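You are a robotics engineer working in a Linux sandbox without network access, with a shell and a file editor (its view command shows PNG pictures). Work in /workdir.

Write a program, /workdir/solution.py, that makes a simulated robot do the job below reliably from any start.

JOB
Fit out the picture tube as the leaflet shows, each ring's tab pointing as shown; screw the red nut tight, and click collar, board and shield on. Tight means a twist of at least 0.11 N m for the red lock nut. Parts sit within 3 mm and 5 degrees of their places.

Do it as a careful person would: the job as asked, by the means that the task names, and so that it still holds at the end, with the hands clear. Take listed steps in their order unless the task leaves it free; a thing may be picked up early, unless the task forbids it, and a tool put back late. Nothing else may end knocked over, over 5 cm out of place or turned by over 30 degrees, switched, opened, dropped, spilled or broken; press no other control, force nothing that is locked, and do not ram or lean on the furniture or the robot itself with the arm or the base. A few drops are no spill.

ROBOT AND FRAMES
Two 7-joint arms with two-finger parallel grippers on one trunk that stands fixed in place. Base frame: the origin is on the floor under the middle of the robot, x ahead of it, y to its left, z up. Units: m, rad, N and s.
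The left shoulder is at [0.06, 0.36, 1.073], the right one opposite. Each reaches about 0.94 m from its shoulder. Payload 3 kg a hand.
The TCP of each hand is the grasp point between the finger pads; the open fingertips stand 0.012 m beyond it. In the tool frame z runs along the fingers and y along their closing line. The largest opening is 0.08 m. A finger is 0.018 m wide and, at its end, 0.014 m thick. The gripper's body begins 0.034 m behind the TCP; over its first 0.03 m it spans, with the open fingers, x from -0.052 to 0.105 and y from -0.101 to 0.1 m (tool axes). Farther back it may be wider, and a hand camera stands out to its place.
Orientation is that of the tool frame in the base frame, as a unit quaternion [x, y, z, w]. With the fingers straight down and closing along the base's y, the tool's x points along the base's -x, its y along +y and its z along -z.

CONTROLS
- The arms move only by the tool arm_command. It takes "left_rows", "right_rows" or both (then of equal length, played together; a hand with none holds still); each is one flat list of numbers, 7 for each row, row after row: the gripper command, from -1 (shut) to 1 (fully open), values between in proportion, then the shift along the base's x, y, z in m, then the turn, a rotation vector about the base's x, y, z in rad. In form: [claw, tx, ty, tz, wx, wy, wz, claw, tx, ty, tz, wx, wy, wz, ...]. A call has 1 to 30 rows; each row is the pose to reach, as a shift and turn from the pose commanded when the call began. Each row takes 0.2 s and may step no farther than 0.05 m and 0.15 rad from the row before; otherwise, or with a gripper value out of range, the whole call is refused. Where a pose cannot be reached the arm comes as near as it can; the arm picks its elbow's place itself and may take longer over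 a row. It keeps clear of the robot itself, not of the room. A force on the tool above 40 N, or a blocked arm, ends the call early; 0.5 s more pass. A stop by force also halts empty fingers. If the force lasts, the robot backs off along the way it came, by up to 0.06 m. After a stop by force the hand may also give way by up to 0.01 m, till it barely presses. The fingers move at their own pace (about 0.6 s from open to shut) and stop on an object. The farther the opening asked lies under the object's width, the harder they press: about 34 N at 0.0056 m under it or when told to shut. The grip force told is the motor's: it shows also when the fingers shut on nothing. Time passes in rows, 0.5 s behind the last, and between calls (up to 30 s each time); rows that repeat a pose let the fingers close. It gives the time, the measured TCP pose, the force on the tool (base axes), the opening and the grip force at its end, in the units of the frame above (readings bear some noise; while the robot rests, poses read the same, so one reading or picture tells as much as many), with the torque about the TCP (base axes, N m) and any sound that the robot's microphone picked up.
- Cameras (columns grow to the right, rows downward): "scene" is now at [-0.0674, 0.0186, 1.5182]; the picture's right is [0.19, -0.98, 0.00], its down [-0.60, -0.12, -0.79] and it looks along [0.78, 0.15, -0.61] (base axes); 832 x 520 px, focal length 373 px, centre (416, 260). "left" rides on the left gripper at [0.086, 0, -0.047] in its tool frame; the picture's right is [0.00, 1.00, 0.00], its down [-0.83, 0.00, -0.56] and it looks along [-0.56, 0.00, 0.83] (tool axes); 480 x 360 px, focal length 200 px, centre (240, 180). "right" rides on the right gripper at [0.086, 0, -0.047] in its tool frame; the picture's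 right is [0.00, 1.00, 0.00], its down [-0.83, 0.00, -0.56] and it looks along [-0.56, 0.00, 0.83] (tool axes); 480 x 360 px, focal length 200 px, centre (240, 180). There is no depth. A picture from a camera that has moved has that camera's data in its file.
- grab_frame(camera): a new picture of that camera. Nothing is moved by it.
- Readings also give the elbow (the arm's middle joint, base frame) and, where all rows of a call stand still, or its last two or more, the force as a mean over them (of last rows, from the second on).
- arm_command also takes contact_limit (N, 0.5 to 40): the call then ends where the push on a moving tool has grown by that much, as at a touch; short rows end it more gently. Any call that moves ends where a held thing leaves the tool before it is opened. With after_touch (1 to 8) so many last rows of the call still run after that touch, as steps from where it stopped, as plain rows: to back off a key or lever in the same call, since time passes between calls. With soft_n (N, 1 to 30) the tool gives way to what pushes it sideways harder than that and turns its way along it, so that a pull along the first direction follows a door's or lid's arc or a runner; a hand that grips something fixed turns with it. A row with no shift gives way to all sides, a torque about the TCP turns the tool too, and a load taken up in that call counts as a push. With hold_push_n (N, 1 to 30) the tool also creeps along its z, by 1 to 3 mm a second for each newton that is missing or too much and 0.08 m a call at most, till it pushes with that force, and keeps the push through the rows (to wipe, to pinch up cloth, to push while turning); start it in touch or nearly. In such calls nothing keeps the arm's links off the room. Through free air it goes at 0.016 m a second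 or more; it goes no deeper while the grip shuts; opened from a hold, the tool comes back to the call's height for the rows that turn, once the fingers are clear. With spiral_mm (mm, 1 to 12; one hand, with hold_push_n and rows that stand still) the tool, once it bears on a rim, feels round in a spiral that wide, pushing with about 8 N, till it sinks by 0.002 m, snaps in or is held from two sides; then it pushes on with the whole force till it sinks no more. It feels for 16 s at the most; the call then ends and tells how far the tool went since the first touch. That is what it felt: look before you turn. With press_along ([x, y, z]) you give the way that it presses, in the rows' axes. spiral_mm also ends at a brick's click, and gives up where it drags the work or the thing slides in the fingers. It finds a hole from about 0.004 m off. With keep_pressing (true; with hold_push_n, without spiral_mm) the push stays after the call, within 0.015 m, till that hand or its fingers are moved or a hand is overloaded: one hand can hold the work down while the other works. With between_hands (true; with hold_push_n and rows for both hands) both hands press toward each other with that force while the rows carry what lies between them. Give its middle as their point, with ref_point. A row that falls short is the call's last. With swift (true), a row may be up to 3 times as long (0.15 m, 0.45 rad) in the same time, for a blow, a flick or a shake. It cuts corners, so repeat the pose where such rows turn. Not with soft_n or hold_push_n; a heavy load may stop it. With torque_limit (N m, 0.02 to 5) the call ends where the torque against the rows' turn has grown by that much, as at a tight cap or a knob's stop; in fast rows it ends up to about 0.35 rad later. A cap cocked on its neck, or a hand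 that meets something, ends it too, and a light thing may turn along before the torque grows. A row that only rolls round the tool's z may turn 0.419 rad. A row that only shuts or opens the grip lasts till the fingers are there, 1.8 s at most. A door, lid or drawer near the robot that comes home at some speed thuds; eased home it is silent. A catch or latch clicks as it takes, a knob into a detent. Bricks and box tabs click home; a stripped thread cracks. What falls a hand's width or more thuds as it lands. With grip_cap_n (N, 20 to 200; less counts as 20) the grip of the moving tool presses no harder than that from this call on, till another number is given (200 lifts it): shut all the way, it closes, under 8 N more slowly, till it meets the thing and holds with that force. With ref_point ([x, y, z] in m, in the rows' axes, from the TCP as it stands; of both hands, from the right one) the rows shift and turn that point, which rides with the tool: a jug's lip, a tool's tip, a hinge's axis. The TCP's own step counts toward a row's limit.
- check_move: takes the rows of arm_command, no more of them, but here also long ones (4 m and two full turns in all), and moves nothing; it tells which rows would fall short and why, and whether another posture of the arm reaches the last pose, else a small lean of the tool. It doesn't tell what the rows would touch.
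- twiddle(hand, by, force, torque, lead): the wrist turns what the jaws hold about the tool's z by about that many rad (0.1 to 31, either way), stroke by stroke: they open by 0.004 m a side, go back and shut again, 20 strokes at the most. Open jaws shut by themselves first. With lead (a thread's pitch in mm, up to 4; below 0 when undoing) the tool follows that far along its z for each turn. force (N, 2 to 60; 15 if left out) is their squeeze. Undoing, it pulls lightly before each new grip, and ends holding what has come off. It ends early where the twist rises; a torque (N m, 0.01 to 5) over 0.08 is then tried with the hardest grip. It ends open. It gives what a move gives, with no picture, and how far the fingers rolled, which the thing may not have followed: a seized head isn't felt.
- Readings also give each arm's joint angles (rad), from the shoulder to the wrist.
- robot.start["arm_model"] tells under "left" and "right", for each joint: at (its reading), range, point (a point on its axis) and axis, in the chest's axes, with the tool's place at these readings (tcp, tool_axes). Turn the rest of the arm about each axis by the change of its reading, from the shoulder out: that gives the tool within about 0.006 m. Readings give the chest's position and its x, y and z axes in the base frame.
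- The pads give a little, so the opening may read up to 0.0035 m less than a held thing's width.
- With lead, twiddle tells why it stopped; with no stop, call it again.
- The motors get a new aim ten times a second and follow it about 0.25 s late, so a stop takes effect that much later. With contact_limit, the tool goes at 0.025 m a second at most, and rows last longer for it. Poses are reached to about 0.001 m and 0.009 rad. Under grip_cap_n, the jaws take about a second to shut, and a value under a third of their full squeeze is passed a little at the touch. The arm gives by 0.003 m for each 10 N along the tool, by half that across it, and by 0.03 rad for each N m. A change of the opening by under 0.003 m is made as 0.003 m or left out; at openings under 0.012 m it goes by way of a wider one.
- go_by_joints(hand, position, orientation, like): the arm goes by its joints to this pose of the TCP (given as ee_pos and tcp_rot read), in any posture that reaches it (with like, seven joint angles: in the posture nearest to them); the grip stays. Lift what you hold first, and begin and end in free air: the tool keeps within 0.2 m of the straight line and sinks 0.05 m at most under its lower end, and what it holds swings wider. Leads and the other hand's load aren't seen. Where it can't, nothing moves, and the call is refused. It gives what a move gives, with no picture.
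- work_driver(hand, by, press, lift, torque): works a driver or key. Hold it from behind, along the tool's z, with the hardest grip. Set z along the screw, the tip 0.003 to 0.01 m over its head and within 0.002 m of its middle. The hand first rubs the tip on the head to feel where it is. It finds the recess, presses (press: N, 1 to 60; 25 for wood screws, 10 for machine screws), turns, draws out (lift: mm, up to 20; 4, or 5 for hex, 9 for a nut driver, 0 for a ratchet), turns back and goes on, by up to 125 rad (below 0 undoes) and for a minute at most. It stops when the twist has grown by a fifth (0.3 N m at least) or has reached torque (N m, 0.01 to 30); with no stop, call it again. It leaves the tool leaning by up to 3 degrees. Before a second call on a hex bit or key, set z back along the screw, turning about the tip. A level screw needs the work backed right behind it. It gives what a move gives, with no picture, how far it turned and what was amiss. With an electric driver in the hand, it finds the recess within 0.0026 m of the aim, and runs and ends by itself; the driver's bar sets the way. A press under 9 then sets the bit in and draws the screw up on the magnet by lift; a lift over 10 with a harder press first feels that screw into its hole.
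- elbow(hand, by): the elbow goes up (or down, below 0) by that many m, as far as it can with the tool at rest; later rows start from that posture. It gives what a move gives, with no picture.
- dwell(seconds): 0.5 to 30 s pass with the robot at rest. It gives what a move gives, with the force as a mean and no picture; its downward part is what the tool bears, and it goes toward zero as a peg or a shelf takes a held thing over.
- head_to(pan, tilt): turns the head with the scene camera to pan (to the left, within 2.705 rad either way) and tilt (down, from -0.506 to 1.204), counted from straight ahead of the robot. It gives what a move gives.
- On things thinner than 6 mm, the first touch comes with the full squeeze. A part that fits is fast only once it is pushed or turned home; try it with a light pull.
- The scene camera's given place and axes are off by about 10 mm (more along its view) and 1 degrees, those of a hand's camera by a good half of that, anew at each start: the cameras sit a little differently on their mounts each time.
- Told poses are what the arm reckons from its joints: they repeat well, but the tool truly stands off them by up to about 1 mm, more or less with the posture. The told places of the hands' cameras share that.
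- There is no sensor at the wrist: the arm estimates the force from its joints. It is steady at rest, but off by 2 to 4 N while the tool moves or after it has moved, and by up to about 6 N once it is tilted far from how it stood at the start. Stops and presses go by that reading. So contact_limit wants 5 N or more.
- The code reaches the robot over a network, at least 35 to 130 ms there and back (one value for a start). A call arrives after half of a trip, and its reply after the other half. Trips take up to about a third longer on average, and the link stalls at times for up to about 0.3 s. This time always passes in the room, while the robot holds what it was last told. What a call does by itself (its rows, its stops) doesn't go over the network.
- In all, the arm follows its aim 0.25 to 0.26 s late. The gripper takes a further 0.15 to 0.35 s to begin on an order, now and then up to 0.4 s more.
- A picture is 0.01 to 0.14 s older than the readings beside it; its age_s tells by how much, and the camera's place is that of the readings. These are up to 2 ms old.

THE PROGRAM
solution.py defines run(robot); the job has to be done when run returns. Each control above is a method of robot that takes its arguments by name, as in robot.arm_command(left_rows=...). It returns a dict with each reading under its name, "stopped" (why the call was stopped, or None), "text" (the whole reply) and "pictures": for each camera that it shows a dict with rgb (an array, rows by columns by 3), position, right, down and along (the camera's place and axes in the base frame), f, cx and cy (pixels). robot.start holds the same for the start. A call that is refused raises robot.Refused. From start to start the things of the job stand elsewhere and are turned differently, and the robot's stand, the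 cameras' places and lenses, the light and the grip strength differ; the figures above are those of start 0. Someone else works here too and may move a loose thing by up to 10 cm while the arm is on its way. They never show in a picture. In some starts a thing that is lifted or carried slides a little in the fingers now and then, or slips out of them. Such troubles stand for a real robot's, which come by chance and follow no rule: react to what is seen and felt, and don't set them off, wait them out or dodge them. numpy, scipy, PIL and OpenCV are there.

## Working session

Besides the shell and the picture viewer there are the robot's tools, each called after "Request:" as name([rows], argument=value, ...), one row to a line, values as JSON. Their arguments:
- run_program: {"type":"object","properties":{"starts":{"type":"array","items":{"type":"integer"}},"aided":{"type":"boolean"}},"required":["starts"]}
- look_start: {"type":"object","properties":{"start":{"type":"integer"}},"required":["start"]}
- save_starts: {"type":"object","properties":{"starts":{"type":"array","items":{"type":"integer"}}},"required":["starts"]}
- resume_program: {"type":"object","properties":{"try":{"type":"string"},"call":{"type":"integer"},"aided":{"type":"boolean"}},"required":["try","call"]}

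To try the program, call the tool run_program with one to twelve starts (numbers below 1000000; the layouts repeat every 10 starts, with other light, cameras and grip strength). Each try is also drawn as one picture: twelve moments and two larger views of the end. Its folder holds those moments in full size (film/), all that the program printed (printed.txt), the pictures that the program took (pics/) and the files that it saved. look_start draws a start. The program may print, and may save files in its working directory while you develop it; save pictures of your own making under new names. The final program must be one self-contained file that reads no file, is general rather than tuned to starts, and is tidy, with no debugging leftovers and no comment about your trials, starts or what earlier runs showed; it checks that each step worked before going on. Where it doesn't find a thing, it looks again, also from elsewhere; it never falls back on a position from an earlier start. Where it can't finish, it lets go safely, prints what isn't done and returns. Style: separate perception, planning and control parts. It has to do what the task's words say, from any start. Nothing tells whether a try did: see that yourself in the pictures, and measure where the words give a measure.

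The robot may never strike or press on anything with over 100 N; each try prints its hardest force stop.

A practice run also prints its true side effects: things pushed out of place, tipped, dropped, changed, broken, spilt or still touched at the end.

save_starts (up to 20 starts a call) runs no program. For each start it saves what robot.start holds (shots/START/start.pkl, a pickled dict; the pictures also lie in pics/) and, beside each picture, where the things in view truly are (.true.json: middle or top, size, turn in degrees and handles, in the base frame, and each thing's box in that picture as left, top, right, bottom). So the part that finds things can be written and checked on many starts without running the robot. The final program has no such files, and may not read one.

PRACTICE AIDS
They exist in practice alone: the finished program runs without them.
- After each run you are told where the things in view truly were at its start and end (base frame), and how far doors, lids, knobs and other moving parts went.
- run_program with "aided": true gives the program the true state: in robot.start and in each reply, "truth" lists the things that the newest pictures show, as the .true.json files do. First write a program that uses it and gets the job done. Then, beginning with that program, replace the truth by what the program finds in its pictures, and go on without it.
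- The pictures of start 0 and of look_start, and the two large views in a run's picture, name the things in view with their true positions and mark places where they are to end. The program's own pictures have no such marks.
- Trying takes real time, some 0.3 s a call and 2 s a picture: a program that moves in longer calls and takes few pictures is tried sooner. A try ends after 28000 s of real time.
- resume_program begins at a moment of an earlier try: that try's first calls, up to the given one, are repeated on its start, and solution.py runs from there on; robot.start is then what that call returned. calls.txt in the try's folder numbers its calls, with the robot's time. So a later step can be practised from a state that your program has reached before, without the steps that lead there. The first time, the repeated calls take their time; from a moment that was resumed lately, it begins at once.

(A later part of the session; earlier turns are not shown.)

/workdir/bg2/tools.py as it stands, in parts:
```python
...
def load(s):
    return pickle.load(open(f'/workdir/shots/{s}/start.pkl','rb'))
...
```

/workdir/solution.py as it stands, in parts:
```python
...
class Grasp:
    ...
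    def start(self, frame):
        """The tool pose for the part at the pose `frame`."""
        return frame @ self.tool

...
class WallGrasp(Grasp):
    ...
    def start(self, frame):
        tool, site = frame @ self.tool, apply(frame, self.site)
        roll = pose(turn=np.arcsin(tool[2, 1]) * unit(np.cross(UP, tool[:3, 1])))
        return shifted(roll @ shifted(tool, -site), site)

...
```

Request:
run_program(starts=[106,108,109,110,111])

```text
start 106: the program ran to its end; ended at 764 s after 376 calls; force stops 0; side effects: none; picture: runs/050_start106/film.png
truly, at the start (base frame, m): picture tube middle [0.652, 0.15, 0.968], turned -85.0 degrees; blue degaussing coil middle [0.667, 0.397, 0.865], turned -177.0 degrees; deflection yoke middle [0.65, 0.467, 0.905], turned -4.0 degrees; purple magnet ring middle [0.648, -0.038, 0.878], turned -88.0 degrees; white spacer middle [0.723, -0.035, 0.878], turned -88.0 degrees; green magnet ring middle [0.65, -0.104, 0.878], turned -88.0 degrees; white spacer middle [0.725, -0.102, 0.878], turned -88.0 degrees; yellow magnet ring middle [0.652, -0.171, 0.878], turned -88.0 degrees; white spacer middle [0.728, -0.168, 0.878], turned -88.0 degrees; red lock nut middle [0.73, -0.235, 0.88], turned 2.0 degrees; steel neck collar middle [0.662, -0.237, 0.88], turned 2.0 degrees; brown neck board middle [0.856, 0.479, 0.879], turned -51.0 degrees; tin shield middle [0.568, -0.141, 0.872], turned 14.0 degrees; ring board middle [0.671, -0.137, 0.869], turned -88.0 degrees
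truly, at the end (base frame, m): picture tube middle [0.651, 0.15, 0.968], turned -84.0 degrees; blue degaussing coil middle [0.651, 0.15, 0.887], turned 96.0 degrees; deflection yoke middle [0.65, 0.149, 0.999], turned -84.0 degrees; purple magnet ring middle [0.649, 0.156, 1.006], turned -175.0 degrees; green magnet ring middle [0.642, 0.149, 1.015], turned -86.0 degrees; yellow magnet ring middle [0.65, 0.142, 1.023], turned 5.0 degrees; red lock nut middle [0.65, 0.149, 1.034], turned -17.0 degrees; steel neck collar middle [0.651, 0.15, 1.045], turned -7.0 degrees; brown neck board middle [0.651, 0.15, 1.076], turned -85.0 degrees; tin shield middle [0.657, 0.15, 1.087], turned -84.0 degrees; small spray bottle trigger middle [0.67, 0.619, 1.04], turned to -0.0 degrees (shut 0.0, open 20.0)
truly, parts that move: small spray bottle trigger turns from 0 (shut) to 20 (open) degrees: -0 at the start, -0 to -0 on the way, -0 at the end

start 108: the program ran to its end; ended at 852 s after 423 calls; force stops 1, the hardest at 40 N; side effects: none; picture: runs/050_start108/film.png
truly, at the start (base frame, m): picture tube middle [0.672, 0.147, 0.968], turned 84.0 degrees; blue degaussing coil middle [0.731, 0.473, 0.865], turned 175.0 degrees; deflection yoke middle [0.786, 0.357, 0.901], turned -90.0 degrees; purple magnet ring middle [0.68, -0.033, 0.878], turned -91.0 degrees; white spacer middle [0.755, -0.034, 0.878], turned -91.0 degrees; green magnet ring middle [0.679, -0.099, 0.878], turned -91.0 degrees; white spacer middle [0.754, -0.1, 0.878], turned -91.0 degrees; yellow magnet ring middle [0.678, -0.166, 0.878], turned -91.0 degrees; white spacer middle [0.753, -0.167, 0.878], turned -91.0 degrees; red lock nut middle [0.752, -0.234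, 0.88], turned -1.0 degrees; steel neck collar middle [0.684, -0.233, 0.88], turned -1.0 degrees; brown neck board middle [0.952, 0.505, 0.871], turned -172.0 degrees; tin shield middle [0.583, -0.018, 0.867], turned 59.0 degrees; ring board middle [0.699, -0.133, 0.869], turned -91.0 degrees; small spray bottle trigger middle [0.72, 0.619, 1.04], turned to -0.0 degrees (shut 0.0, open 20.0); leaflet middle [0.922, -0.04, 0.993], turned -88.0 degrees
truly, at the end (base frame, m): picture tube middle [0.673, 0.147, 0.968], turned 84.0 degrees; blue degaussing coil middle [0.672, 0.146, 0.887], turned 82.0 degrees; deflection yoke middle [0.674, 0.147, 0.999], turned 85.0 degrees; purple magnet ring middle [0.673, 0.138, 1.006], turned -3.0 degrees; green magnet ring middle [0.68, 0.146, 1.015], turned 85.0 degrees; white spacer middle [0.673, 0.146, 1.027], turned -53.0 degrees; yellow magnet ring middle [0.673, 0.154, 1.023], turned 175.0 degrees; red lock nut middle [0.673, 0.147, 1.034], turned -23.0 degrees; steel neck collar middle [0.673, 0.147, 1.045], turned -26.0 degrees; brown neck board middle [0.673, 0.147, 1.076], turned 84.0 degrees; tin shield middle [0.667, 0.147, 1.087], turned 84.0 degrees
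truly, parts that move: small spray bottle trigger turns from 0 (shut) to 20 (open) degrees: -0 at the start, -0 to -0 on the way, -0 at the end; right door of the cupboard turns from 0 (shut) to 110 (open) degrees: 0 at the start, 0 to 0 on the way, 0 at the end

start 109: the program ran to its end; ended at 712 s after 355 calls; force stops 0; side effects: none; picture: runs/050_start109/film.png
truly, at the start (base frame, m): picture tube middle [0.723, 0.166, 0.968], turned -92.0 degrees; blue degaussing coil middle [0.669, 0.41, 0.865], turned -88.0 degrees; deflection yoke middle [0.933, 0.203, 0.898], turned 167.0 degrees; purple magnet ring middle [0.667, -0.026, 0.878], turned -90.0 degrees; white spacer middle [0.743, -0.026, 0.878], turned -90.0 degrees; green magnet ring middle [0.667, -0.093, 0.878], turned -90.0 degrees; white spacer middle [0.743, -0.093, 0.878], turned -90.0 degrees; yellow magnet ring middle [0.667, -0.16, 0.878], turned -90.0 degrees; white spacer middle [0.743, -0.16, 0.878], turned -90.0 degrees; red lock nut middle [0.743, -0.226, 0.88], turned 0.0 degrees; steel neck collar middle [0.675, -0.226, 0.88], turned 0.0 degrees; brown neck board middle [0.805, 0.503, 0.871], turned 93.0 degrees; tin shield middle [0.579, 0.053, 0.867], turned -27.0 degrees; ring board middle [0.688, -0.126, 0.869], turned -90.0 degrees; small spray bottle trigger middle [0.72, 0.619, 1.04], turned to -0.0 degrees (shut 0.0, open 20.0); leaflet middle [0.936, -0.075, 0.993], turned -90.0 degrees
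truly, at the end (base frame, m): picture tube middle [0.723, 0.166, 0.968], turned -92.0 degrees; blue degaussing coil middle [0.722, 0.166, 0.887], turned -93.0 degrees; deflection yoke middle [0.722, 0.166, 0.999], turned -92.0 degrees; purple magnet ring middle [0.722, 0.172, 1.006], turned 180.0 degrees; white spacer middle [0.722, 0.165, 1.027], turned -92.0 degrees; green magnet ring middle [0.715, 0.166, 1.015], turned -91.0 degrees; yellow magnet ring middle [0.722, 0.157, 1.023], turned -2.0 degrees; red lock nut middle [0.722, 0.165, 1.034], turned -70.0 degrees; steel neck collar middle [0.723, 0.166, 1.045], turned -2.0 degrees; brown neck board middle [0.723, 0.166, 1.076], turned -92.0 degrees; tin shield middle [0.729, 0.166, 1.087], turned -92.0 degrees
truly, parts that move: small spray bottle trigger turns from 0 (shut) to 20 (open) degrees: -0 at the start, -0 to -0 on the way, -0 at the end; right door of the cupboard turns from 0 (shut) to 110 (open) degrees: 0 at the start, 0 to 0 on the way, 0 at the end

start 110: the program ran to its end; ended at 798 s after 416 calls; force stops 0; side effects: none; picture: runs/050_start110/film.png
truly, at the start (base frame, m): picture tube middle [0.695, 0.164, 0.968], turned -76.0 degrees; blue degaussing coil middle [0.703, 0.435, 0.865], turned 9.0 degrees; deflection yoke middle [0.669, 0.47, 0.903], turned -132.0 degrees; purple magnet ring middle [0.685, -0.018, 0.878], turned -90.0 degrees; white spacer middle [0.76, -0.018, 0.878], turned -90.0 degrees; green magnet ring middle [0.684, -0.085, 0.878], turned -90.0 degrees; white spacer middle [0.76, -0.085, 0.878], turned -90.0 degrees; yellow magnet ring middle [0.684, -0.151, 0.878], turned -90.0 degrees; white spacer middle [0.759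, -0.152, 0.878], turned -90.0 degrees; red lock nut middle [0.759, -0.219, 0.88], turned 0.0 degrees; steel neck collar middle [0.691, -0.218, 0.88], turned 0.0 degrees; brown neck board middle [0.962, 0.206, 0.871], turned 37.0 degrees; tin shield middle [0.72, -0.285, 0.867], turned 156.0 degrees; ring board middle [0.705, -0.118, 0.869], turned -90.0 degrees
truly, at the end (base frame, m): picture tube middle [0.695, 0.164, 0.968], turned -76.0 degrees; blue degaussing coil middle [0.695, 0.166, 0.887], turned 104.0 degrees; deflection yoke middle [0.694, 0.164, 0.999], turned -75.0 degrees; purple magnet ring middle [0.694, 0.171, 1.006], turned -164.0 degrees; green magnet ring middle [0.688, 0.163, 1.015], turned -74.0 degrees; yellow magnet ring middle [0.697, 0.157, 1.023], turned 15.0 degrees; red lock nut middle [0.695, 0.164, 1.034], turned -18.0 degrees; steel neck collar middle [0.695, 0.164, 1.045], turned -5.0 degrees; brown neck board middle [0.695, 0.164, 1.076], turned -75.0 degrees; tin shield middle [0.7, 0.165, 1.087], turned 104.0 degrees
truly, parts that move: small spray bottle trigger turns from 0 (shut) to 20 (open) degrees: -0 at the start, -0 to -0 on the way, -0 at the end; right door of the cupboard turns from 0 (shut) to 110 (open) degrees: 0 at the start, 0 to 0 on the way, 0 at the end

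start 111: the program ran to its end; ended at 681 s after 345 calls; force stops 0; side effects: none; picture: runs/050_start111/film.png
truly, at the start (base frame, m): picture tube middle [0.728, 0.195, 0.968], turned -94.0 degrees; blue degaussing coil middle [0.674, 0.44, 0.865], turned 84.0 degrees; deflection yoke middle [0.704, 0.483, 0.898], turned -58.0 degrees; purple magnet ring middle [0.672, 0.016, 0.878], turned -86.0 degrees; white spacer middle [0.747, 0.021, 0.878], turned -86.0 degrees; green magnet ring middle [0.677, -0.051, 0.878], turned -86.0 degrees; white spacer middle [0.752, -0.045, 0.878], turned -86.0 degrees; yellow magnet ring middle [0.681, -0.117, 0.878], turned -86.0 degrees; white spacer middle [0.756, -0.112, 0.878], turned -86.0 degrees; red lock nut middle [0.761, -0.179, 0.88], turned 4.0 degrees; steel neck collar middle [0.693, -0.183, 0.88], turned 4.0 degrees; brown neck board middle [0.827, 0.472, 0.871], turned 143.0 degrees; tin shield middle [0.588, -0.262, 0.867], turned -68.0 degrees; ring board middle [0.699, -0.082, 0.869], turned -86.0 degrees; leaflet middle [0.936, -0.075, 0.993], turned -90.0 degrees; small spray bottle trigger middle [0.72, 0.619, 1.04], turned to -0.0 degrees (shut 0.0, open 20.0)
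truly, at the end (base frame, m): picture tube middle [0.728, 0.195, 0.968], turned -94.0 degrees; blue degaussing coil middle [0.728, 0.195, 0.887], turned 86.0 degrees; deflection yoke middle [0.727, 0.195, 0.999], turned -92.0 degrees; purple magnet ring middle [0.729, 0.202, 1.006], turned 179.0 degrees; green magnet ring middle [0.721, 0.195, 1.015], turned -91.0 degrees; white spacer middle [0.728, 0.195, 1.027], turned -89.0 degrees; yellow magnet ring middle [0.728, 0.187, 1.023], turned -2.0 degrees; red lock nut middle [0.728, 0.195, 1.034], turned 45.0 degrees; steel neck collar middle [0.728, 0.195, 1.045], turned -1.0 degrees; brown neck board middle [0.728, 0.195, 1.076], turned -94.0 degrees; tin shield middle [0.734, 0.195, 1.087], turned -93.0 degrees
truly, parts that move: small spray bottle trigger turns from 0 (shut) to 20 (open) degrees: -0 at the start, -0 to -0 on the way, -0 at the end; right door of the cupboard turns from 0 (shut) to 110 (open) degrees: 0 at the start, 0 to 0 on the way, 0 at the end
```

```bash
cd /workdir; for d in runs/049_start* runs/050_start*; do echo "== $d: printed: [$(cat $d/printed.txt | head -5)]"; done; ls runs/050_start108; grep -n -i "stop" runs/050_start108/calls.txt | head -40
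```

```text
== runs/049_start102: printed: []
== runs/049_start104: printed: []
== runs/049_start105: printed: []
== runs/049_start107: printed: []
== runs/049_start113: printed: []
== runs/050_start106: printed: []
== runs/050_start108: printed: []
== runs/050_start109: printed: []
== runs/050_start110: printed: []
== runs/050_start111: printed: []
calls.txt
film
film.png
pics
printed.txt
solution.py
```

View /workdir/runs/050_start108/film.png

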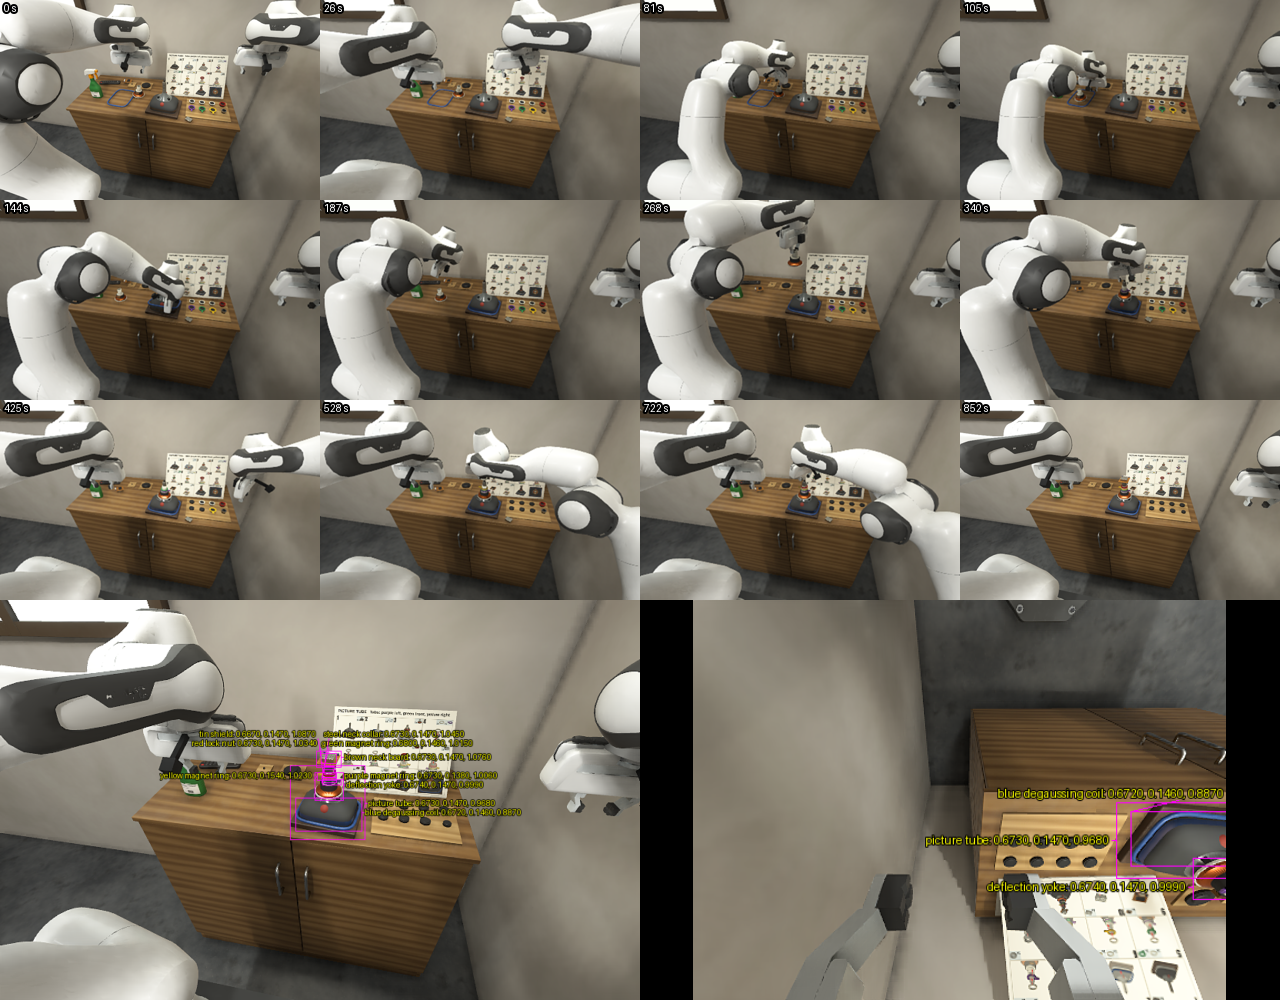

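```bash
cd /workdir; head -20 runs/050_start108/calls.txt | cut -c1-220; echo ...; grep -n -v -E "arm_command|grab_frame" runs/050_start108/calls.txt | cut -c1-200 | head -60; ls runs/050_start108/pics | wc -l
```

```text
1 2.1 s arm_command
2 2.1 s grab_frame
3 4.0 s arm_command
4 4.0 s grab_frame
5 5.9 s arm_command
6 5.9 s grab_frame
7 8.0 s arm_command
8 8.0 s grab_frame
9 9.9 s arm_command
10 9.9 s grab_frame
11 11.8 s arm_command
12 11.8 s grab_frame
13 14.3 s arm_command
14 15.8 s arm_command
15 18.5 s arm_command
16 18.5 s grab_frame
17 21.1 s arm_command
18 21.1 s grab_frame
19 23.2 s arm_command
20 23.3 s grab_frame
...
88:88 166.9 s go_by_joints
113:113 221.4 s go_by_joints
142:142 291.9 s go_by_joints
216:216 416.9 s go_by_joints
219:219 422.5 s go_by_joints
243:243 456.6 s go_by_joints
246:246 465.1 s go_by_joints
268:268 505.5 s go_by_joints
271:271 512.5 s go_by_joints
322:322 647.3 s twiddle
323:323 685.7 s twiddle
328:328 693.8 s go_by_joints
349:349 727.8 s go_by_joints
375:375 771.7 s go_by_joints
196
```

```bash
cd /workdir; for d in runs/049_start* runs/050_start*; do echo "== $d"; cut -c1-260 $d/calls.txt | grep -i -E "left the|slip|force|thud|block|lost" | head -12; done
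```

```text
== runs/049_start102
== runs/049_start104
== runs/049_start105
== runs/049_start107
== runs/049_start113
== runs/050_start106
== runs/050_start108
== runs/050_start109
== runs/050_start110
== runs/050_start111
```

```bash
cd /workdir; ls runs/050_start108/pics | head -8; cat $(ls runs/050_start108/pics/*.json | sed -n 10p); echo; python3 - <<'E'
import glob,json,os,re
for d in ['runs/050_start108']:
    calls={}
    for l in open(d+'/calls.txt'):
        p=l.split(); calls[int(p[0])]=(float(p[1]),p[3])
    for f in sorted(glob.glob(d+'/pics/*.json')):
        if 'true' in f: continue
        j=json.load(open(f)); n=int(os.path.basename(f)[:3])
        pos=j.get('position') or j.get('pos')
        print(os.path.basename(f), calls.get(n), [round(x,3) for x in pos] if pos else list(j))
E
```

```text
000_left.json
000_left.png
000_right.json
000_right.png
000_scene.json
000_scene.png
002_left.json
002_left.png
{"position": [0.6057, -0.1919, 1.2443], "right": [0.4534, 0.8914, 0.0021], "down": [0.88, -0.4481, 0.1573], "along": [0.1412, -0.0694, -0.9876], "f": 200.1, "cx": 240.0, "cy": 180.0, "age_s": 0.033}
000_left.json None [0.497, 0.293, 1.222]
000_right.json None [0.551, -0.289, 1.229]
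000_scene.json None [-0.067, 0.019, 1.519]
002_left.json (2.1, 'grab_frame') [0.527, 0.26, 1.268]
004_left.json (4.0, 'grab_frame') [0.565, 0.294, 1.257]
007_left.json (8.0, 'arm_command') [0.535, 0.343, 1.237]
009_right.json (9.9, 'arm_command') [0.529, -0.263, 1.276]
011_right.json (11.8, 'arm_command') [0.566, -0.296, 1.264]
014_right.json (15.8, 'arm_command') [0.536, -0.345, 1.244]
019_right.json (23.2, 'arm_command') [0.606, -0.192, 1.244]
021_right.json (25.6, 'arm_command') [0.564, -0.256, 1.182]
023_right.json (28.6, 'arm_command') [0.579, -0.166, 1.232]
026_right.json (33.0, 'grab_frame') [0.477, -0.043, 1.238]
031_left.json (41.0, 'arm_command') [0.645, 0.221, 1.215]
033_left.json (70.3, 'arm_command') [0.621, 0.287, 1.248]
036_left.json (73.0, 'grab_frame') [0.607, 0.462, 1.183]
038_left.json (75.6, 'grab_frame') [0.624, 0.448, 1.245]
041_left.json (80.6, 'arm_command') [0.591, 0.076, 1.188]
043_left.json (83.7, 'arm_command') [0.572, 0.181, 1.188]
046_left.json (88.8, 'arm_command') [0.653, 0.25, 1.187]
048_left.json (91.3, 'arm_command') [0.772, 0.429, 1.078]
051_left.json (93.5, 'grab_frame') [0.731, 0.405, 1.034]
059_left.json (103.2, 'grab_frame') [0.729, 0.403, 1.041]
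062_left.json (107.1, 'arm_command') [0.665, 0.535, 1.01]
071_left.json (127.1, 'arm_command') [0.709, 0.44, 1.006]
074_left.json (135.5, 'arm_command') [0.693, 0.391, 0.961]
082_left.json (153.7, 'arm_command') [0.693, 0.391, 0.963]
085_left.json (160.2, 'arm_command') [0.592, 0.184, 1.191]
096_left.json (181.8, 'arm_command') [0.597, 0.186, 1.036]
098_left.json (186.8, 'arm_command') [0.593, 0.313, 1.104]
101_left.json (191.6, 'arm_command') [0.505, 0.065, 1.103]
115_right.json (235.7, 'arm_command') [0.491, 0.092, 0.981]
121_left.json (254.5, 'arm_command') [0.982, 0.504, 1.072]
123_left.json (257.8, 'arm_command') [0.982, 0.516, 1.028]
134_left.json (280.4, 'arm_command') [0.663, 0.509, 1.192]
137_left.json (285.0, 'arm_command') [0.704, 0.397, 1.111]
143_left.json (295.4, 'arm_command') [0.71, 0.392, 1.075]
145_left.json (301.0, 'arm_command') [0.664, 0.416, 1.03]
152_left.json (310.3, 'arm_command') [0.67, 0.417, 1.04]
156_left.json (316.8, 'arm_command') [0.739, 0.198, 1.222]
168_left.json (334.6, 'grab_frame') [0.738, 0.196, 1.144]
171_left.json (345.7, 'arm_command') [0.621, 0.254, 1.108]
175_left.json (353.5, 'arm_command') [0.751, -0.026, 1.045]
177_left.json (355.2, 'arm_command') [0.733, 0.01, 1.0]
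187_left.json (368.4, 'grab_frame') [0.733, 0.011, 1.007]
189_left.json (373.6, 'arm_command') [0.633, 0.195, 1.169]
195_left.json (382.9, 'arm_command') [0.632, 0.195, 1.16]
197_left.json (385.1, 'arm_command') [0.625, 0.246, 1.138]
200_left.json (387.9, 'arm_command') [0.571, 0.097, 1.137]
204_left.json (394.4, 'arm_command') [0.819, -0.039, 1.046]
206_left.json (401.9, 'arm_command') [0.808, -0.0, 1.001]
216_left.json (416.9, 'go_by_joints') [0.807, 0.001, 1.005]
218_left.json (421.1, 'arm_command') [0.73, 0.171, 1.17]
223_left.json (429.0, 'arm_command') [0.73, 0.17, 1.162]
226_left.json (431.7, 'arm_command') [0.75, -0.092, 1.044]
228_left.json (433.5, 'arm_command') [0.732, -0.055, 0.999]
237_left.json (446.8, 'arm_command') [0.731, -0.056, 1.007]
241_left.json (454.0, 'arm_command') [0.624, 0.104, 1.17]
248_left.json (468.4, 'grab_frame') [0.624, 0.105, 1.162]
256_right.json (479.9, 'arm_command') [0.78, -0.225, 1.044]
258_right.json (487.3, 'arm_command') [0.809, -0.199, 0.999]
267_right.json (501.9, 'grab_frame') [0.812, -0.195, 1.004]
269_right.json (508.4, 'arm_command') [0.741, 0.15, 1.164]
277_right.json (519.5, 'arm_command') [0.738, 0.151, 1.159]
283_right.json (527.7, 'grab_frame') [0.677, -0.102, 1.045]
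285_right.json (530.1, 'arm_command') [0.641, -0.121, 1.0]
293_right.json (546.8, 'grab_frame') [0.642, -0.119, 1.005]
296_right.json (550.7, 'arm_command') [0.724, 0.187, 1.17]
304_right.json (560.2, 'grab_frame') [0.724, 0.187, 1.16]
309_right.json (569.0, 'arm_command') [0.776, -0.161, 1.045]
311_right.json (574.5, 'arm_command') [0.808, -0.135, 0.999]
318_right.json (586.6, 'arm_command') [0.81, -0.134, 1.004]
321_right.json (591.4, 'arm_command') [0.738, 0.153, 1.169]
328_right.json (693.8, 'go_by_joints') [0.739, 0.152, 1.16]
331_right.json (698.3, 'grab_frame') [0.66, -0.253, 1.005]
333_right.json (700.3, 'grab_frame') [0.688, -0.301, 0.959]
343_right.json (714.1, 'arm_command') [0.685, -0.299, 0.965]
345_right.json (719.8, 'arm_command') [0.601, 0.088, 1.128]
357_left.json (740.6, 'arm_command') [0.631, 0.221, 1.141]
367_left.json (757.1, 'arm_command') [0.605, 0.201, 1.138]
373_right.json (766.5, 'arm_command') [0.715, -0.322, 1.008]
375_right.json (771.7, 'go_by_joints') [0.66, -0.324, 0.962]
382_right.json (779.9, 'grab_frame') [0.66, -0.324, 0.969]
384_right.json (783.4, 'arm_command') [0.611, 0.075, 1.133]
395_left.json (807.9, 'arm_command') [0.817, 0.442, 1.011]
397_left.json (811.1, 'arm_command') [0.867, 0.452, 0.969]
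406_left.json (822.6, 'arm_command') [0.866, 0.452, 0.975]
408_left.json (825.8, 'arm_command') [0.586, 0.155, 1.155]
420_left.json (846.2, 'arm_command') [0.547, 0.057, 1.016]
422_left.json (849.9, 'arm_command') [0.51, 0.022, 0.97]
424_left.json None [0.563, 0.033, 1.042]
426_left.json None [0.536, 0.009, 0.997]
436_left.json None [0.536, 0.01, 1.003]
439_left.json None [0.554, 0.367, 0.986]
446_left.json None [0.568, 0.416, 1.01]
448_left.json None [0.53, 0.382, 0.965]
455_left.json None [0.53, 0.382, 0.971]
457_left.json None [0.58, 0.155, 1.163]
```

```bash
cd /workdir; cat mk.sh; echo; cat mkres.py | head -60; ls runs/050_start108/film; awk '{printf "%s:%s:%s ", $1,$2,substr($4,1,4)} END {print ""}' runs/050_start108/calls.txt | fold -w 200
```

```text
#!/bin/bash
cd /workdir && ./build.sh && cat lib.py dbg.py > solution.py && python3 -c "import solution"

"mkres.py run start state_pickle 'code' -> solution.py that resumes with that state"
import sys,base64,zlib,pickle,subprocess,textwrap
subprocess.run('./mk.sh',shell=True)
from off import *
d=D(int(sys.argv[1]),int(sys.argv[2])); st=P(d,sys.argv[3])[0]; start=P(d,'start')
for p in start['pictures'].values(): p['rgb']=None
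start.pop('truth',None)
blob=base64.b64encode(zlib.compress(pickle.dumps((st,start,P(d,'room'))))).decode()
open('solution.py','a').write('''
import base64, zlib
_BLOB = %r
class _Proxy:
    def __init__(s, r, start): s.__dict__.update(r=r, start=start)
    def __getattr__(s, k): return getattr(s.r, k)
def run(robot):
    st, start, (tb, (corner, g), fx) = pickle.loads(zlib.decompress(base64.b64decode(_BLOB)))
    job = Job(_Proxy(robot, start)); job.link.readings = robot.start
    job.calibration.mount, job.calibration.tint = st['mount'], st['tint']
    sc = job.scene = Scene(Area(*st['table'])); job.planner = Planner(sc, job.arms); parts = sc.parts
    for t, f, l in zip([sc.tube, sc.stands[0], *sc.parts, *sc.stands[1:]], st['frames'], st['lost']): t.frame, t.lost = f, l
    for p, l in zip(sc.parts, st['loose']):
        if not l: sc.mount(p)
    c = Clutter.__new__(Clutter); c.corner, c.grid = corner, np.float64(g); sc.clutter = c
    sc.fixtures = [Body(Kind('leaflet', [Box(None, *np.c_[lo, hi] / MM)]), f) for f, lo, hi in fx]
    for a in job.arms: a.aim, a.opening = a.tool, a.gap
    def do(*ix):
        for i in ix:
            job.link.fast = False; t = job.persist(job.attempt, parts[i], 4)
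            if t: raise t
            sc.mount(parts[i])
    try:
%s
    except Exception: print(_tb.format_exc()[-900:])
    job.withdraw()
''' % (blob,textwrap.indent(sys.argv[4],' '*8)))
00_0s.png
01_26s.png
02_81s.png
03_105s.png
04_144s.png
05_187s.png
06_268s.png
07_340s.png
08_425s.png
09_528s.png
10_722s.png
11_852s.png
1:2.1:arm_ 2:2.1:grab 3:4.0:arm_ 4:4.0:grab 5:5.9:arm_ 6:5.9:grab 7:8.0:arm_ 8:8.0:grab 9:9.9:arm_ 10:9.9:grab 11:11.8:arm_ 12:11.8:grab 13:14.3:arm_ 14:15.8:arm_ 15:18.5:arm_ 16:18.5:grab 17:21.1:arm
_ 18:21.1:grab 19:23.2:arm_ 20:23.3:grab 21:25.6:arm_ 22:25.6:grab 23:28.6:arm_ 24:30.1:arm_ 25:33.0:arm_ 26:33.0:grab 27:35.4:arm_ 28:35.4:grab 29:38.2:arm_ 30:38.2:grab 31:41.0:arm_ 32:41.1:grab 33:
70.3:arm_ 34:70.4:grab 35:72.9:arm_ 36:73.0:grab 37:75.5:arm_ 38:75.6:grab 39:78.7:arm_ 40:78.7:grab 41:80.6:arm_ 42:80.7:grab 43:83.7:arm_ 44:84.7:arm_ 45:87.0:arm_ 46:88.8:arm_ 47:90.2:arm_ 48:91.3:
arm_ 49:91.3:grab 50:93.5:arm_ 51:93.5:grab 52:94.9:arm_ 53:96.9:arm_ 54:98.0:arm_ 55:99.0:arm_ 56:100.1:arm_ 57:101.6:arm_ 58:103.2:arm_ 59:103.2:grab 60:105.1:arm_ 61:105.2:grab 62:107.1:arm_ 63:108
.0:arm_ 64:110.6:arm_ 65:112.1:arm_ 66:113.5:arm_ 67:114.6:arm_ 68:114.6:grab 69:125.9:arm_ 70:125.9:grab 71:127.1:arm_ 72:128.0:arm_ 73:129.0:arm_ 74:135.5:arm_ 75:142.1:arm_ 76:143.8:arm_ 77:145.1:a
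rm_ 78:146.7:arm_ 79:146.7:grab 80:149.5:arm_ 81:149.5:grab 82:153.7:arm_ 83:153.8:grab 84:157.7:arm_ 85:160.2:arm_ 86:161.8:arm_ 87:165.6:arm_ 88:166.9:go_b 89:167.8:arm_ 90:169.2:arm_ 91:171.6:arm_ 
92:174.7:arm_ 93:175.8:arm_ 94:177.4:arm_ 95:177.4:grab 96:181.8:arm_ 97:183.4:arm_ 98:186.8:arm_ 99:189.8:arm_ 100:189.9:grab 101:191.6:arm_ 102:191.7:grab 103:193.9:arm_ 104:195.1:arm_ 105:197.8:arm
_ 106:204.3:arm_ 107:205.4:arm_ 108:207.0:arm_ 109:213.8:arm_ 110:217.3:arm_ 111:217.4:grab 112:220.0:arm_ 113:221.4:go_b 114:221.5:grab 115:235.7:arm_ 116:248.0:arm_ 117:249.9:arm_ 118:250.0:grab 119
:251.9:arm_ 120:252.0:grab 121:254.5:arm_ 122:255.4:arm_ 123:257.8:arm_ 124:259.1:arm_ 125:260.4:arm_ 126:261.6:arm_ 127:261.6:grab 128:268.5:arm_ 129:270.4:arm_ 130:270.5:grab 131:272.0:arm_ 132:273.
0:arm_ 133:273.9:arm_ 134:280.4:arm_ 135:282.2:arm_ 136:283.7:arm_ 137:285.0:arm_ 138:286.4:arm_ 139:287.7:arm_ 140:289.1:arm_ 141:289.1:grab 142:291.9:go_b 143:295.4:arm_ 144:295.4:grab 145:301.0:arm
_ 146:303.8:arm_ 147:303.8:grab 148:305.7:arm_ 149:305.8:grab 150:308.5:arm_ 151:309.4:arm_ 152:310.3:arm_ 153:311.3:arm_ 154:313.6:arm_ 155:315.4:arm_ 156:316.8:arm_ 157:317.9:arm_ 158:318.0:grab 159
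:322.9:arm_ 160:322.9:grab 161:324.3:arm_ 162:325.2:arm_ 163:329.2:arm_ 164:330.7:arm_ 165:332.1:arm_ 166:332.1:grab 167:334.6:arm_ 168:334.6:grab 169:339.8:arm_ 170:339.8:grab 171:345.7:arm_ 172:348.
6:arm_ 173:351.6:arm_ 174:351.6:grab 175:353.5:arm_ 176:353.5:grab 177:355.2:arm_ 178:356.1:arm_ 179:357.1:arm_ 180:358.0:arm_ 181:360.4:arm_ 182:362.2:arm_ 183:363.5:arm_ 184:364.7:arm_ 185:364.7:gra
b 186:368.4:arm_ 187:368.4:grab 188:369.7:arm_ 189:373.6:arm_ 190:375.0:arm_ 191:376.3:arm_ 192:376.3:grab 193:380.9:arm_ 194:381.0:grab 195:382.9:arm_ 196:382.9:grab 197:385.1:arm_ 198:386.0:arm_ 199
:387.0:arm_ 200:387.9:arm_ 201:390.3:arm_ 202:391.9:arm_ 203:393.2:arm_ 204:394.4:arm_ 205:394.4:grab 206:401.9:arm_ 207:404.1:arm_ 208:404.1:grab 209:405.4:arm_ 210:406.4:arm_ 211:407.3:arm_ 212:411.
3:arm_ 213:412.6:arm_ 214:413.9:arm_ 215:414.0:grab 216:416.9:go_b 217:419.6:arm_ 218:421.1:arm_ 219:422.5:go_b 220:424.8:arm_ 221:427.1:arm_ 222:427.2:grab 223:429.0:arm_ 224:429.1:grab 225:430.7:arm
_ 226:431.7:arm_ 227:432.6:arm_ 228:433.5:arm_ 229:435.9:arm_ 230:437.7:arm_ 231:439.1:arm_ 232:440.2:arm_ 233:440.2:grab 234:444.4:arm_ 235:444.4:grab 236:445.8:arm_ 237:446.8:arm_ 238:447.7:arm_ 239
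:451.4:arm_ 240:452.6:arm_ 241:454.0:arm_ 242:454.0:grab 243:456.6:go_b 244:460.1:arm_ 245:463.6:arm_ 246:465.1:go_b 247:468.4:arm_ 248:468.4:grab 249:470.3:arm_ 250:470.3:grab 251:472.3:arm_ 252:473.
3:arm_ 253:475.6:arm_ 254:477.5:arm_ 255:478.8:arm_ 256:479.9:arm_ 257:480.0:grab 258:487.3:arm_ 259:492.0:arm_ 260:492.1:grab 261:493.6:arm_ 262:494.5:arm_ 263:495.5:arm_ 264:499.4:arm_ 265:500.5:arm
_ 266:501.9:arm_ 267:501.9:grab 268:505.5:go_b 269:508.4:arm_ 270:511.2:arm_ 271:512.5:go_b 272:512.5:grab 273:514.4:arm_ 274:514.5:grab 275:516.2:arm_ 276:517.2:arm_ 277:519.5:arm_ 278:521.4:arm_ 279
:522.7:arm_ 280:523.9:arm_ 281:523.9:grab 282:527.6:arm_ 283:527.7:grab 284:529.2:arm_ 285:530.1:arm_ 286:531.0:arm_ 287:535.0:arm_ 288:536.3:arm_ 289:537.7:arm_ 290:537.7:grab 291:543.2:arm_ 292:546.
7:arm_ 293:546.8:grab 294:548.7:arm_ 295:548.7:grab 296:550.7:arm_ 297:551.6:arm_ 298:552.5:arm_ 299:553.5:arm_ 300:555.8:arm_ 301:557.7:arm_ 302:559.0:arm_ 303:560.1:arm_ 304:560.2:grab 305:565.6:arm
_ 306:565.7:grab 307:567.2:arm_ 308:568.1:arm_ 309:569.0:arm_ 310:573.3:arm_ 311:574.5:arm_ 312:575.8:arm_ 313:578.5:arm_ 314:580.6:arm_ 315:582.3:arm_ 316:585.2:arm_ 317:585.3:grab 318:586.6:arm_ 319
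:587.5:arm_ 320:588.5:arm_ 321:591.4:arm_ 322:647.3:twid 323:685.7:twid 324:687.1:arm_ 325:687.1:grab 326:691.1:arm_ 327:692.6:arm_ 328:693.8:go_b 329:696.1:arm_ 330:698.3:arm_ 331:698.3:grab 332:700.
2:arm_ 333:700.3:grab 334:702.0:arm_ 335:702.9:arm_ 336:705.2:arm_ 337:707.1:arm_ 338:708.4:arm_ 339:709.6:arm_ 340:709.6:grab 341:712.8:arm_ 342:712.8:grab 343:714.1:arm_ 344:718.1:arm_ 345:719.8:arm
_ 346:721.1:arm_ 347:722.5:arm_ 348:726.2:arm_ 349:727.8:go_b 350:729.3:arm_ 351:732.9:arm_ 352:733.0:grab 353:735.7:arm_ 354:735.7:grab 355:738.7:arm_ 356:739.6:arm_ 357:740.6:arm_ 358:741.5:arm_ 359
:743.9:arm_ 360:745.5:arm_ 361:746.8:arm_ 362:748.0:arm_ 363:748.0:grab 364:754.2:arm_ 365:754.3:grab 366:756.2:arm_ 367:757.1:arm_ 368:758.0:arm_ 369:760.1:arm_ 370:762.7:arm_ 371:763.8:arm_ 372:765.
2:arm_ 373:766.5:arm_ 374:770.4:arm_ 375:771.7:go_b 376:771.7:grab 377:773.6:arm_ 378:773.6:grab 379:777.9:arm_ 380:778.0:grab 381:779.9:arm_ 382:779.9:grab 383:782.4:arm_ 384:783.4:arm_ 385:784.3:arm
_ 386:785.2:arm_ 387:788.2:arm_ 388:789.1:arm_ 389:790.5:arm_ 390:791.8:arm_ 391:793.0:arm_ 392:793.0:grab 393:806.6:arm_ 394:806.7:grab 395:807.9:arm_ 396:810.2:arm_ 397:811.1:arm_ 398:812.5:arm_ 399
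:814.0:arm_ 400:816.1:arm_ 401:816.2:grab 402:818.1:arm_ 403:818.1:grab 404:819.3:arm_ 405:820.3:arm_ 406:822.6:arm_ 407:824.5:arm_ 408:825.8:arm_ 409:826.9:arm_ 410:827.0:grab 411:834.2:arm_ 412:834.
2:grab 413:835.8:arm_ 414:836.7:arm_ 415:837.7:arm_ 416:839.6:arm_ 417:840.8:arm_ 418:843.3:arm_ 419:844.4:arm_ 420:846.2:arm_ 421:847.5:arm_ 422:849.9:arm_ 423:851.6:arm_ 
```

```bash
cd /workdir; grep -n -E "^(def|class) |^    def " solution.py | sed -n 1,260p | awk -F'[(:]' '{printf "%s:%s; ", $1,$2} END {print ""}' | fold -w 220
```

```text
22:class Failed; 26:class Missing; 37:def pose; 45:def upright; 49:def shifted; 55:def raised; 59:def placed_at; 63:def nudged; 68:def step_between; 74:def close; 79:def inverse; 83:def apply; 87:def norm; 91:def unit; 9
5:def heading; 100:def wrap; 104:def yaw_of; 108:def tilt_of; 112:def tool_pose; 117:def yaw_and_lean; 124:def spread; 130:class Box; 133:    def __init__; 138:    def distance; 143:    def hit; 150:    def edges; 164:cl
ass Cone; 167:    def __init__; 173:    def _radius; 176:    def distance; 186:    def _within; 196:    def hit; 206:    def edges; 225:class Loop; 230:    def __init__; 234:    def _across; 241:    def line; 248:    def
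 distance; 251:    def hit; 257:    def edges; 263:class Moved; 266:    def __init__; 270:    def distance; 273:    def hit; 276:    def edges; 281:class Kind; 284:    def __init__; 293:class Body; 296:    def __init__; 
299:    def distance; 310:def cast; 326:def hand_kind; 335:def magnet_ring; 444:def alike; 448:def colour_match; 457:def sample; 467:def camera_pose; 472:class View; 475:    def __init__; 483:    def finger_tint; 490:   
 def balance; 505:    def colour; 508:    def dark_spots; 514:    def eye; 517:    def project; 523:    def rays; 527:    def open_mask; 539:def pad_corners; 547:    def slopes; 551:    def edge; 565:class Calibration; 5
72:    def __init__; 578:    def correct; 582:    def add; 603:    def _tracks; 616:    def _pad_terms; 625:    def solve; 679:def colour_samples; 709:class Template; 712:    def __init__; 727:    def scores; 738:def col
our_scores; 743:def visible_edges; 769:def edge_pixels; 776:def match_edges; 798:def best_turn; 813:class Fit; 821:    def __init__; 839:    def _templates; 842:    def _search; 857:    def _turn; 863:    def _snap; 889:
class Area; 892:    def __init__; 896:    def level; 899:    def inset; 903:    def around; 907:class TopView; 910:    def __init__; 915:    def place; 918:    def warp; 927:    def layer; 939:    def candidates; 967:def
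 amid_wood; 977:def brink; 984:def find_table; 999:    def straightness; 1011:def grain_height; 1034:def best_views; 1036:    def distance; 1043:def turned_to_mark; 1066:def measure; 1088:def steeply_leaning; 1096:def se
arch; 1118:def silhouettes; 1131:def find_leaflet; 1162:class Clutter; 1171:    def __init__; 1187:    def distance; 1194:class Part; 1201:    def __init__; 1207:class Scene; 1210:    def __init__; 1217:    def things; 1
220:    def others; 1223:    def seat_of; 1226:    def height_on_neck; 1231:    def burdens; 1242:    def mount; 1249:    def off_plates; 1254:    def floor; 1258:    def room_for; 1264:    def distance; 1282:def find_th
ings; 1294:def review; 1306:def confirm; 1319:def level_axes; 1327:def held_pose; 1341:def track_tube; 1351:def fitted_pose; 1355:    def fit; 1373:def misfit; 1385:def hand_spheres; 1401:class Chain; 1411:    def __init
__; 1420:    def forward; 1432:    def bearing; 1435:    def solve; 1458:    def spheres; 1469:class Grasp; 1479:    def __init__; 1485:    def start; 1489:    def cost_for; 1496:class WallGrasp; 1501:    def start; 1506
:    def cost_for; 1511:def round_grasps; 1518:def rescue_grasps; 1537:def flat_grasps; 1549:def coil_grasps; 1559:def grasps_for; 1590:def fingertips; 1596:def squared; 1605:class Transfer; 1608:    def __init__; 1612: 
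   def start; 1616:def press_pose; 1630:class Raking; 1633:    def __init__; 1638:class Drag; 1643:    def __init__; 1646:    def start; 1649:    def tool; 1654:def line; 1663:class Planner; 1666:    def __init__; 1669: 
   def clearances; 1676:    def rest_pose; 1680:    def rate; 1702:    def _crowding; 1709:    def resting; 1714:    def release_pose; 1722:    def hover_height; 1727:    def _transfers; 1748:    def fitting; 1755:    de
f free_spots; 1782:    def shifting; 1802:    def awkwardness; 1808:    def _slides; 1822:    def raking; 1845:    def dragging; 1866:    def making_room; 1884:    def handover; 1910:    def centring; 1930:    def next_m
ove; 1941:    def still_good; 1946:    def spot_for_load; 1956:    def feasible; 1963:    def carried; 1972:    def wrench; 1983:    def pinch; 1996:    def glances; 2003:    def viewpoint; 2018:    def untwisted; 2027: 
   def _load_points; 2035:    def _way_cost; 2063:    def _detour; 2077:    def way; 2106:class Link; 2109:    def __init__; 2112:    def call; 2123:class Arm; 2133:    def __init__; 2142:    def _read; 2146:    def tool
; 2150:    def height; 2154:    def joints; 2158:    def gap; 2162:    def force; 2165:    def view; 2170:    def _send; 2187:    def follow; 2203:    def travel; 2209:    def take_posture; 2217:    def move; 2220:    de
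f settle; 2229:    def sink; 2243:    def set_fingers; 2249:    def press; 2255:    def haul; 2261:    def twist; 2283:class Job; 2286:    def __init__; 2294:    def look; 2299:    def untwist; 2305:    def pass_to; 2316
:    def go; 2323:    def park; 2331:    def look_at; 2342:    def nearest_arm; 2345:    def tour; 2354:    def get_bearings; 2372:    def survey; 2392:    def find; 2419:    def gauge_tube; 2434:    def hover; 2442:    
def approach; 2461:    def take; 2490:    def check_grip; 2498:    def let_go; 2505:    def back_off; 2508:    def set_down; 2519:    def drag; 2532:    def rake; 2549:    def turn_over; 2570:    def straddle_neck; 2580:
    def make_room; 2595:    def carry_off; 2602:    def clear; 2610:    def bring_near; 
```

```bash
cd /workdir; cat > probe.py <<'E'
def run(robot):
    print(robot.start.get("stopped"))
    print(robot.start.get("text","")[:700])
E
cp probe.py solution.py
```

```text
(no output)
```

Request:
resume_program(try="050_start108", call=112)

```text
start 108: the program ran to its end; ended at 220 s after 0 calls; force stops 0; side effects: none; picture: runs/051_start108/film.png
truly, at the start (base frame, m): picture tube middle [0.672, 0.147, 0.968], turned 84.0 degrees; blue degaussing coil middle [0.731, 0.473, 0.865], turned 175.0 degrees; deflection yoke middle [0.786, 0.357, 0.901], turned -90.0 degrees; purple magnet ring middle [0.68, -0.033, 0.878], turned -91.0 degrees; white spacer middle [0.755, -0.034, 0.878], turned -91.0 degrees; green magnet ring middle [0.679, -0.099, 0.878], turned -91.0 degrees; white spacer middle [0.754, -0.1, 0.878], turned -91.0 degrees; yellow magnet ring middle [0.678, -0.166, 0.878], turned -91.0 degrees; white spacer middle [0.753, -0.167, 0.878], turned -91.0 degrees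; red lock nut middle [0.752, -0.234, 0.88], turned -1.0 degrees; steel neck collar middle [0.684, -0.233, 0.88], turned -1.0 degrees; brown neck board middle [0.952, 0.505, 0.871], turned -172.0 degrees; tin shield middle [0.583, -0.018, 0.867], turned 59.0 degrees; ring board middle [0.699, -0.133, 0.869], turned -91.0 degrees; small spray bottle trigger middle [0.72, 0.619, 1.04], turned to -0.0 degrees (shut 0.0, open 20.0); leaflet middle [0.922, -0.04, 0.993], turned -88.0 degrees
truly, at the end (base frame, m): picture tube middle [0.673, 0.147, 0.968], turned 84.0 degrees; blue degaussing coil middle [0.672, 0.146, 0.887], turned 82.0 degrees; deflection yoke middle [0.725, 0.478, 0.898], turned -90.0 degrees; purple magnet ring middle [0.68, -0.033, 0.878], turned -91.0 degrees; white spacer middle [0.755, -0.034, 0.878], turned -91.0 degrees; green magnet ring middle [0.679, -0.099, 0.878], turned -91.0 degrees; white spacer middle [0.754, -0.1, 0.878], turned -91.0 degrees; yellow magnet ring middle [0.678, -0.166, 0.878], turned -91.0 degrees; white spacer middle [0.753, -0.167, 0.878], turned -91.0 degrees; red lock nut middle [0.752, -0.234, 0.88], turned -1.0 degrees; steel neck collar middle [0.684, -0.233, 0.88], turned -1.0 degrees; brown neck board middle [0.826, 0.53, 0.871], turned -152.0 degrees; tin shield middle [0.583, -0.018, 0.867], turned 59.0 degrees; small spray bottle trigger middle [0.72, 0.619, 1.04], turned to -0.0 degrees (shut 0.0, open 20.0); small spray bottle middle [0.72, 0.65, 0.972], turned 90.0 degrees; board rest middle [0.91, 0.455, 0.868], turned -90.0 degrees
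truly, parts that move: small spray bottle trigger turns from 0 (shut) to 20 (open) degrees: -0 at the start, -0 to -0 on the way, -0 at the end
None
time: 220.0
left_ee_pos: [0.7632, 0.4623, 1.0672]
left_tcp_rot: [-0.403, 0.915, 0.009, 0.021]
left_contact_force: [1.4, 1.2, -3.9]
left_moment: [-0.06, 0.03, 0.01]
left_finger_gap: 0.0
left_grip_force: 27.2
left_joint angles: [0.188, 0.539, -0.435, 1.377, 0.201, 1.236, 0.581]
left_elbow: [0.289, 0.352, 1.3061]
right_ee_pos: [0.4001, -0.3593, 1.1898]
right_tcp_rot: [0.002, 1.0, 0.001, 0.001]
right_contact_force: [1.2, 0.2, 0.6]
right_moment: [0.06, 0.24, -0.37]
right_finger_gap: 0.0
right_grip_force: 25.7
right_joint angles: [0.291, -0.719, -0.213, 2.405, -0.138, 1.442, 0.152]
right_elbow: [-0.0759, -0.419, 1.364]
left joints allow a turn about the tool's z of: [4.363, -1.571]
chest position:
```

Request:
resume_program(try="050_start108", call=421)

```text
start 108: the program ran to its end; ended at 767 s after 0 calls; force stops 0; side effects: none; picture: runs/052_start108/film.png
truly, at the start (base frame, m): picture tube middle [0.672, 0.147, 0.968], turned 84.0 degrees; blue degaussing coil middle [0.731, 0.473, 0.865], turned 175.0 degrees; deflection yoke middle [0.786, 0.357, 0.901], turned -90.0 degrees; purple magnet ring middle [0.68, -0.033, 0.878], turned -91.0 degrees; white spacer middle [0.755, -0.034, 0.878], turned -91.0 degrees; green magnet ring middle [0.679, -0.099, 0.878], turned -91.0 degrees; white spacer middle [0.754, -0.1, 0.878], turned -91.0 degrees; yellow magnet ring middle [0.678, -0.166, 0.878], turned -91.0 degrees; white spacer middle [0.753, -0.167, 0.878], turned -91.0 degrees; red lock nut middle [0.752, -0.234, 0.88], turned -1.0 degrees; steel neck collar middle [0.684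, -0.233, 0.88], turned -1.0 degrees; brown neck board middle [0.952, 0.505, 0.871], turned -172.0 degrees; tin shield middle [0.583, -0.018, 0.867], turned 59.0 degrees; ring board middle [0.699, -0.133, 0.869], turned -91.0 degrees; small spray bottle trigger middle [0.72, 0.619, 1.04], turned to -0.0 degrees (shut 0.0, open 20.0); leaflet middle [0.922, -0.04, 0.993], turned -88.0 degrees
truly, at the end (base frame, m): picture tube middle [0.673, 0.147, 0.968], turned 84.0 degrees; blue degaussing coil middle [0.672, 0.147, 0.887], turned 82.0 degrees; deflection yoke middle [0.741, 0.472, 0.898], turned -96.0 degrees; purple magnet ring middle [0.735, -0.005, 0.875], turned -146.0 degrees; white spacer middle [0.755, -0.035, 0.878], turned -90.0 degrees; green magnet ring middle [0.679, -0.099, 0.878], turned -91.0 degrees; yellow magnet ring middle [0.675, 0.156, 0.986], turned 173.0 degrees; red lock nut middle [0.674, 0.147, 0.998], turned -6.0 degrees; steel neck collar middle [0.673, 0.147, 1.045], turned -26.0 degrees; brown neck board middle [0.774, 0.095, 0.875], turned -10.0 degrees; tin shield middle [0.667, 0.147, 1.068], turned 85.0 degrees; leaflet middle [0.922, -0.04, 0.993], turned -88.0 degrees; ring board middle [0.699, -0.133, 0.869], turned -91.0 degrees; yoke rest middle [0.91, 0.335, 0.87], turned -90.0 degrees
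truly, parts that move: small spray bottle trigger turns from 0 (shut) to 20 (open) degrees: -0 at the start, -0 to -0 on the way, -0 at the end; right door of the cupboard turns from 0 (shut) to 110 (open) degrees: 0 at the start, 0 to 0 on the way, 0 at the end
None
time: 767.0
left_ee_pos: [0.6656, 0.1462, 1.1224]
left_tcp_rot: [0.053, 0.999, 0.0, 0.009]
left_contact_force: [0.6, -0.7, -2.9]
left_moment: [-0.01, -0.11, 0.13]
left_finger_gap: 0.0493
left_grip_force: 0.0
left_joint angles: [0.466, 0.255, -0.143, 1.607, 0.033, 1.264, 0.213]
left_elbow: [0.207, 0.299, 1.3581]
right_ee_pos: [0.4001, -0.3598, 1.1894]
right_tcp_rot: [-0.001, 1.0, -0.001, 0.002]
right_contact_force: [-0.1, 1.3, -0.1]
right_moment: [0.02, 0.25, -0.07]
right_finger_gap: 0.0422
right_grip_force: 0.2
right_joint angles: [0.019, -0.7, -0.012, 2.41, -0.01, 1.428, 0.009]
right_elbow: [-0.0799, -0.364, 1.368]
left joints allow a turn about the tool's z of: [3.84, -1.92]
chest position
```

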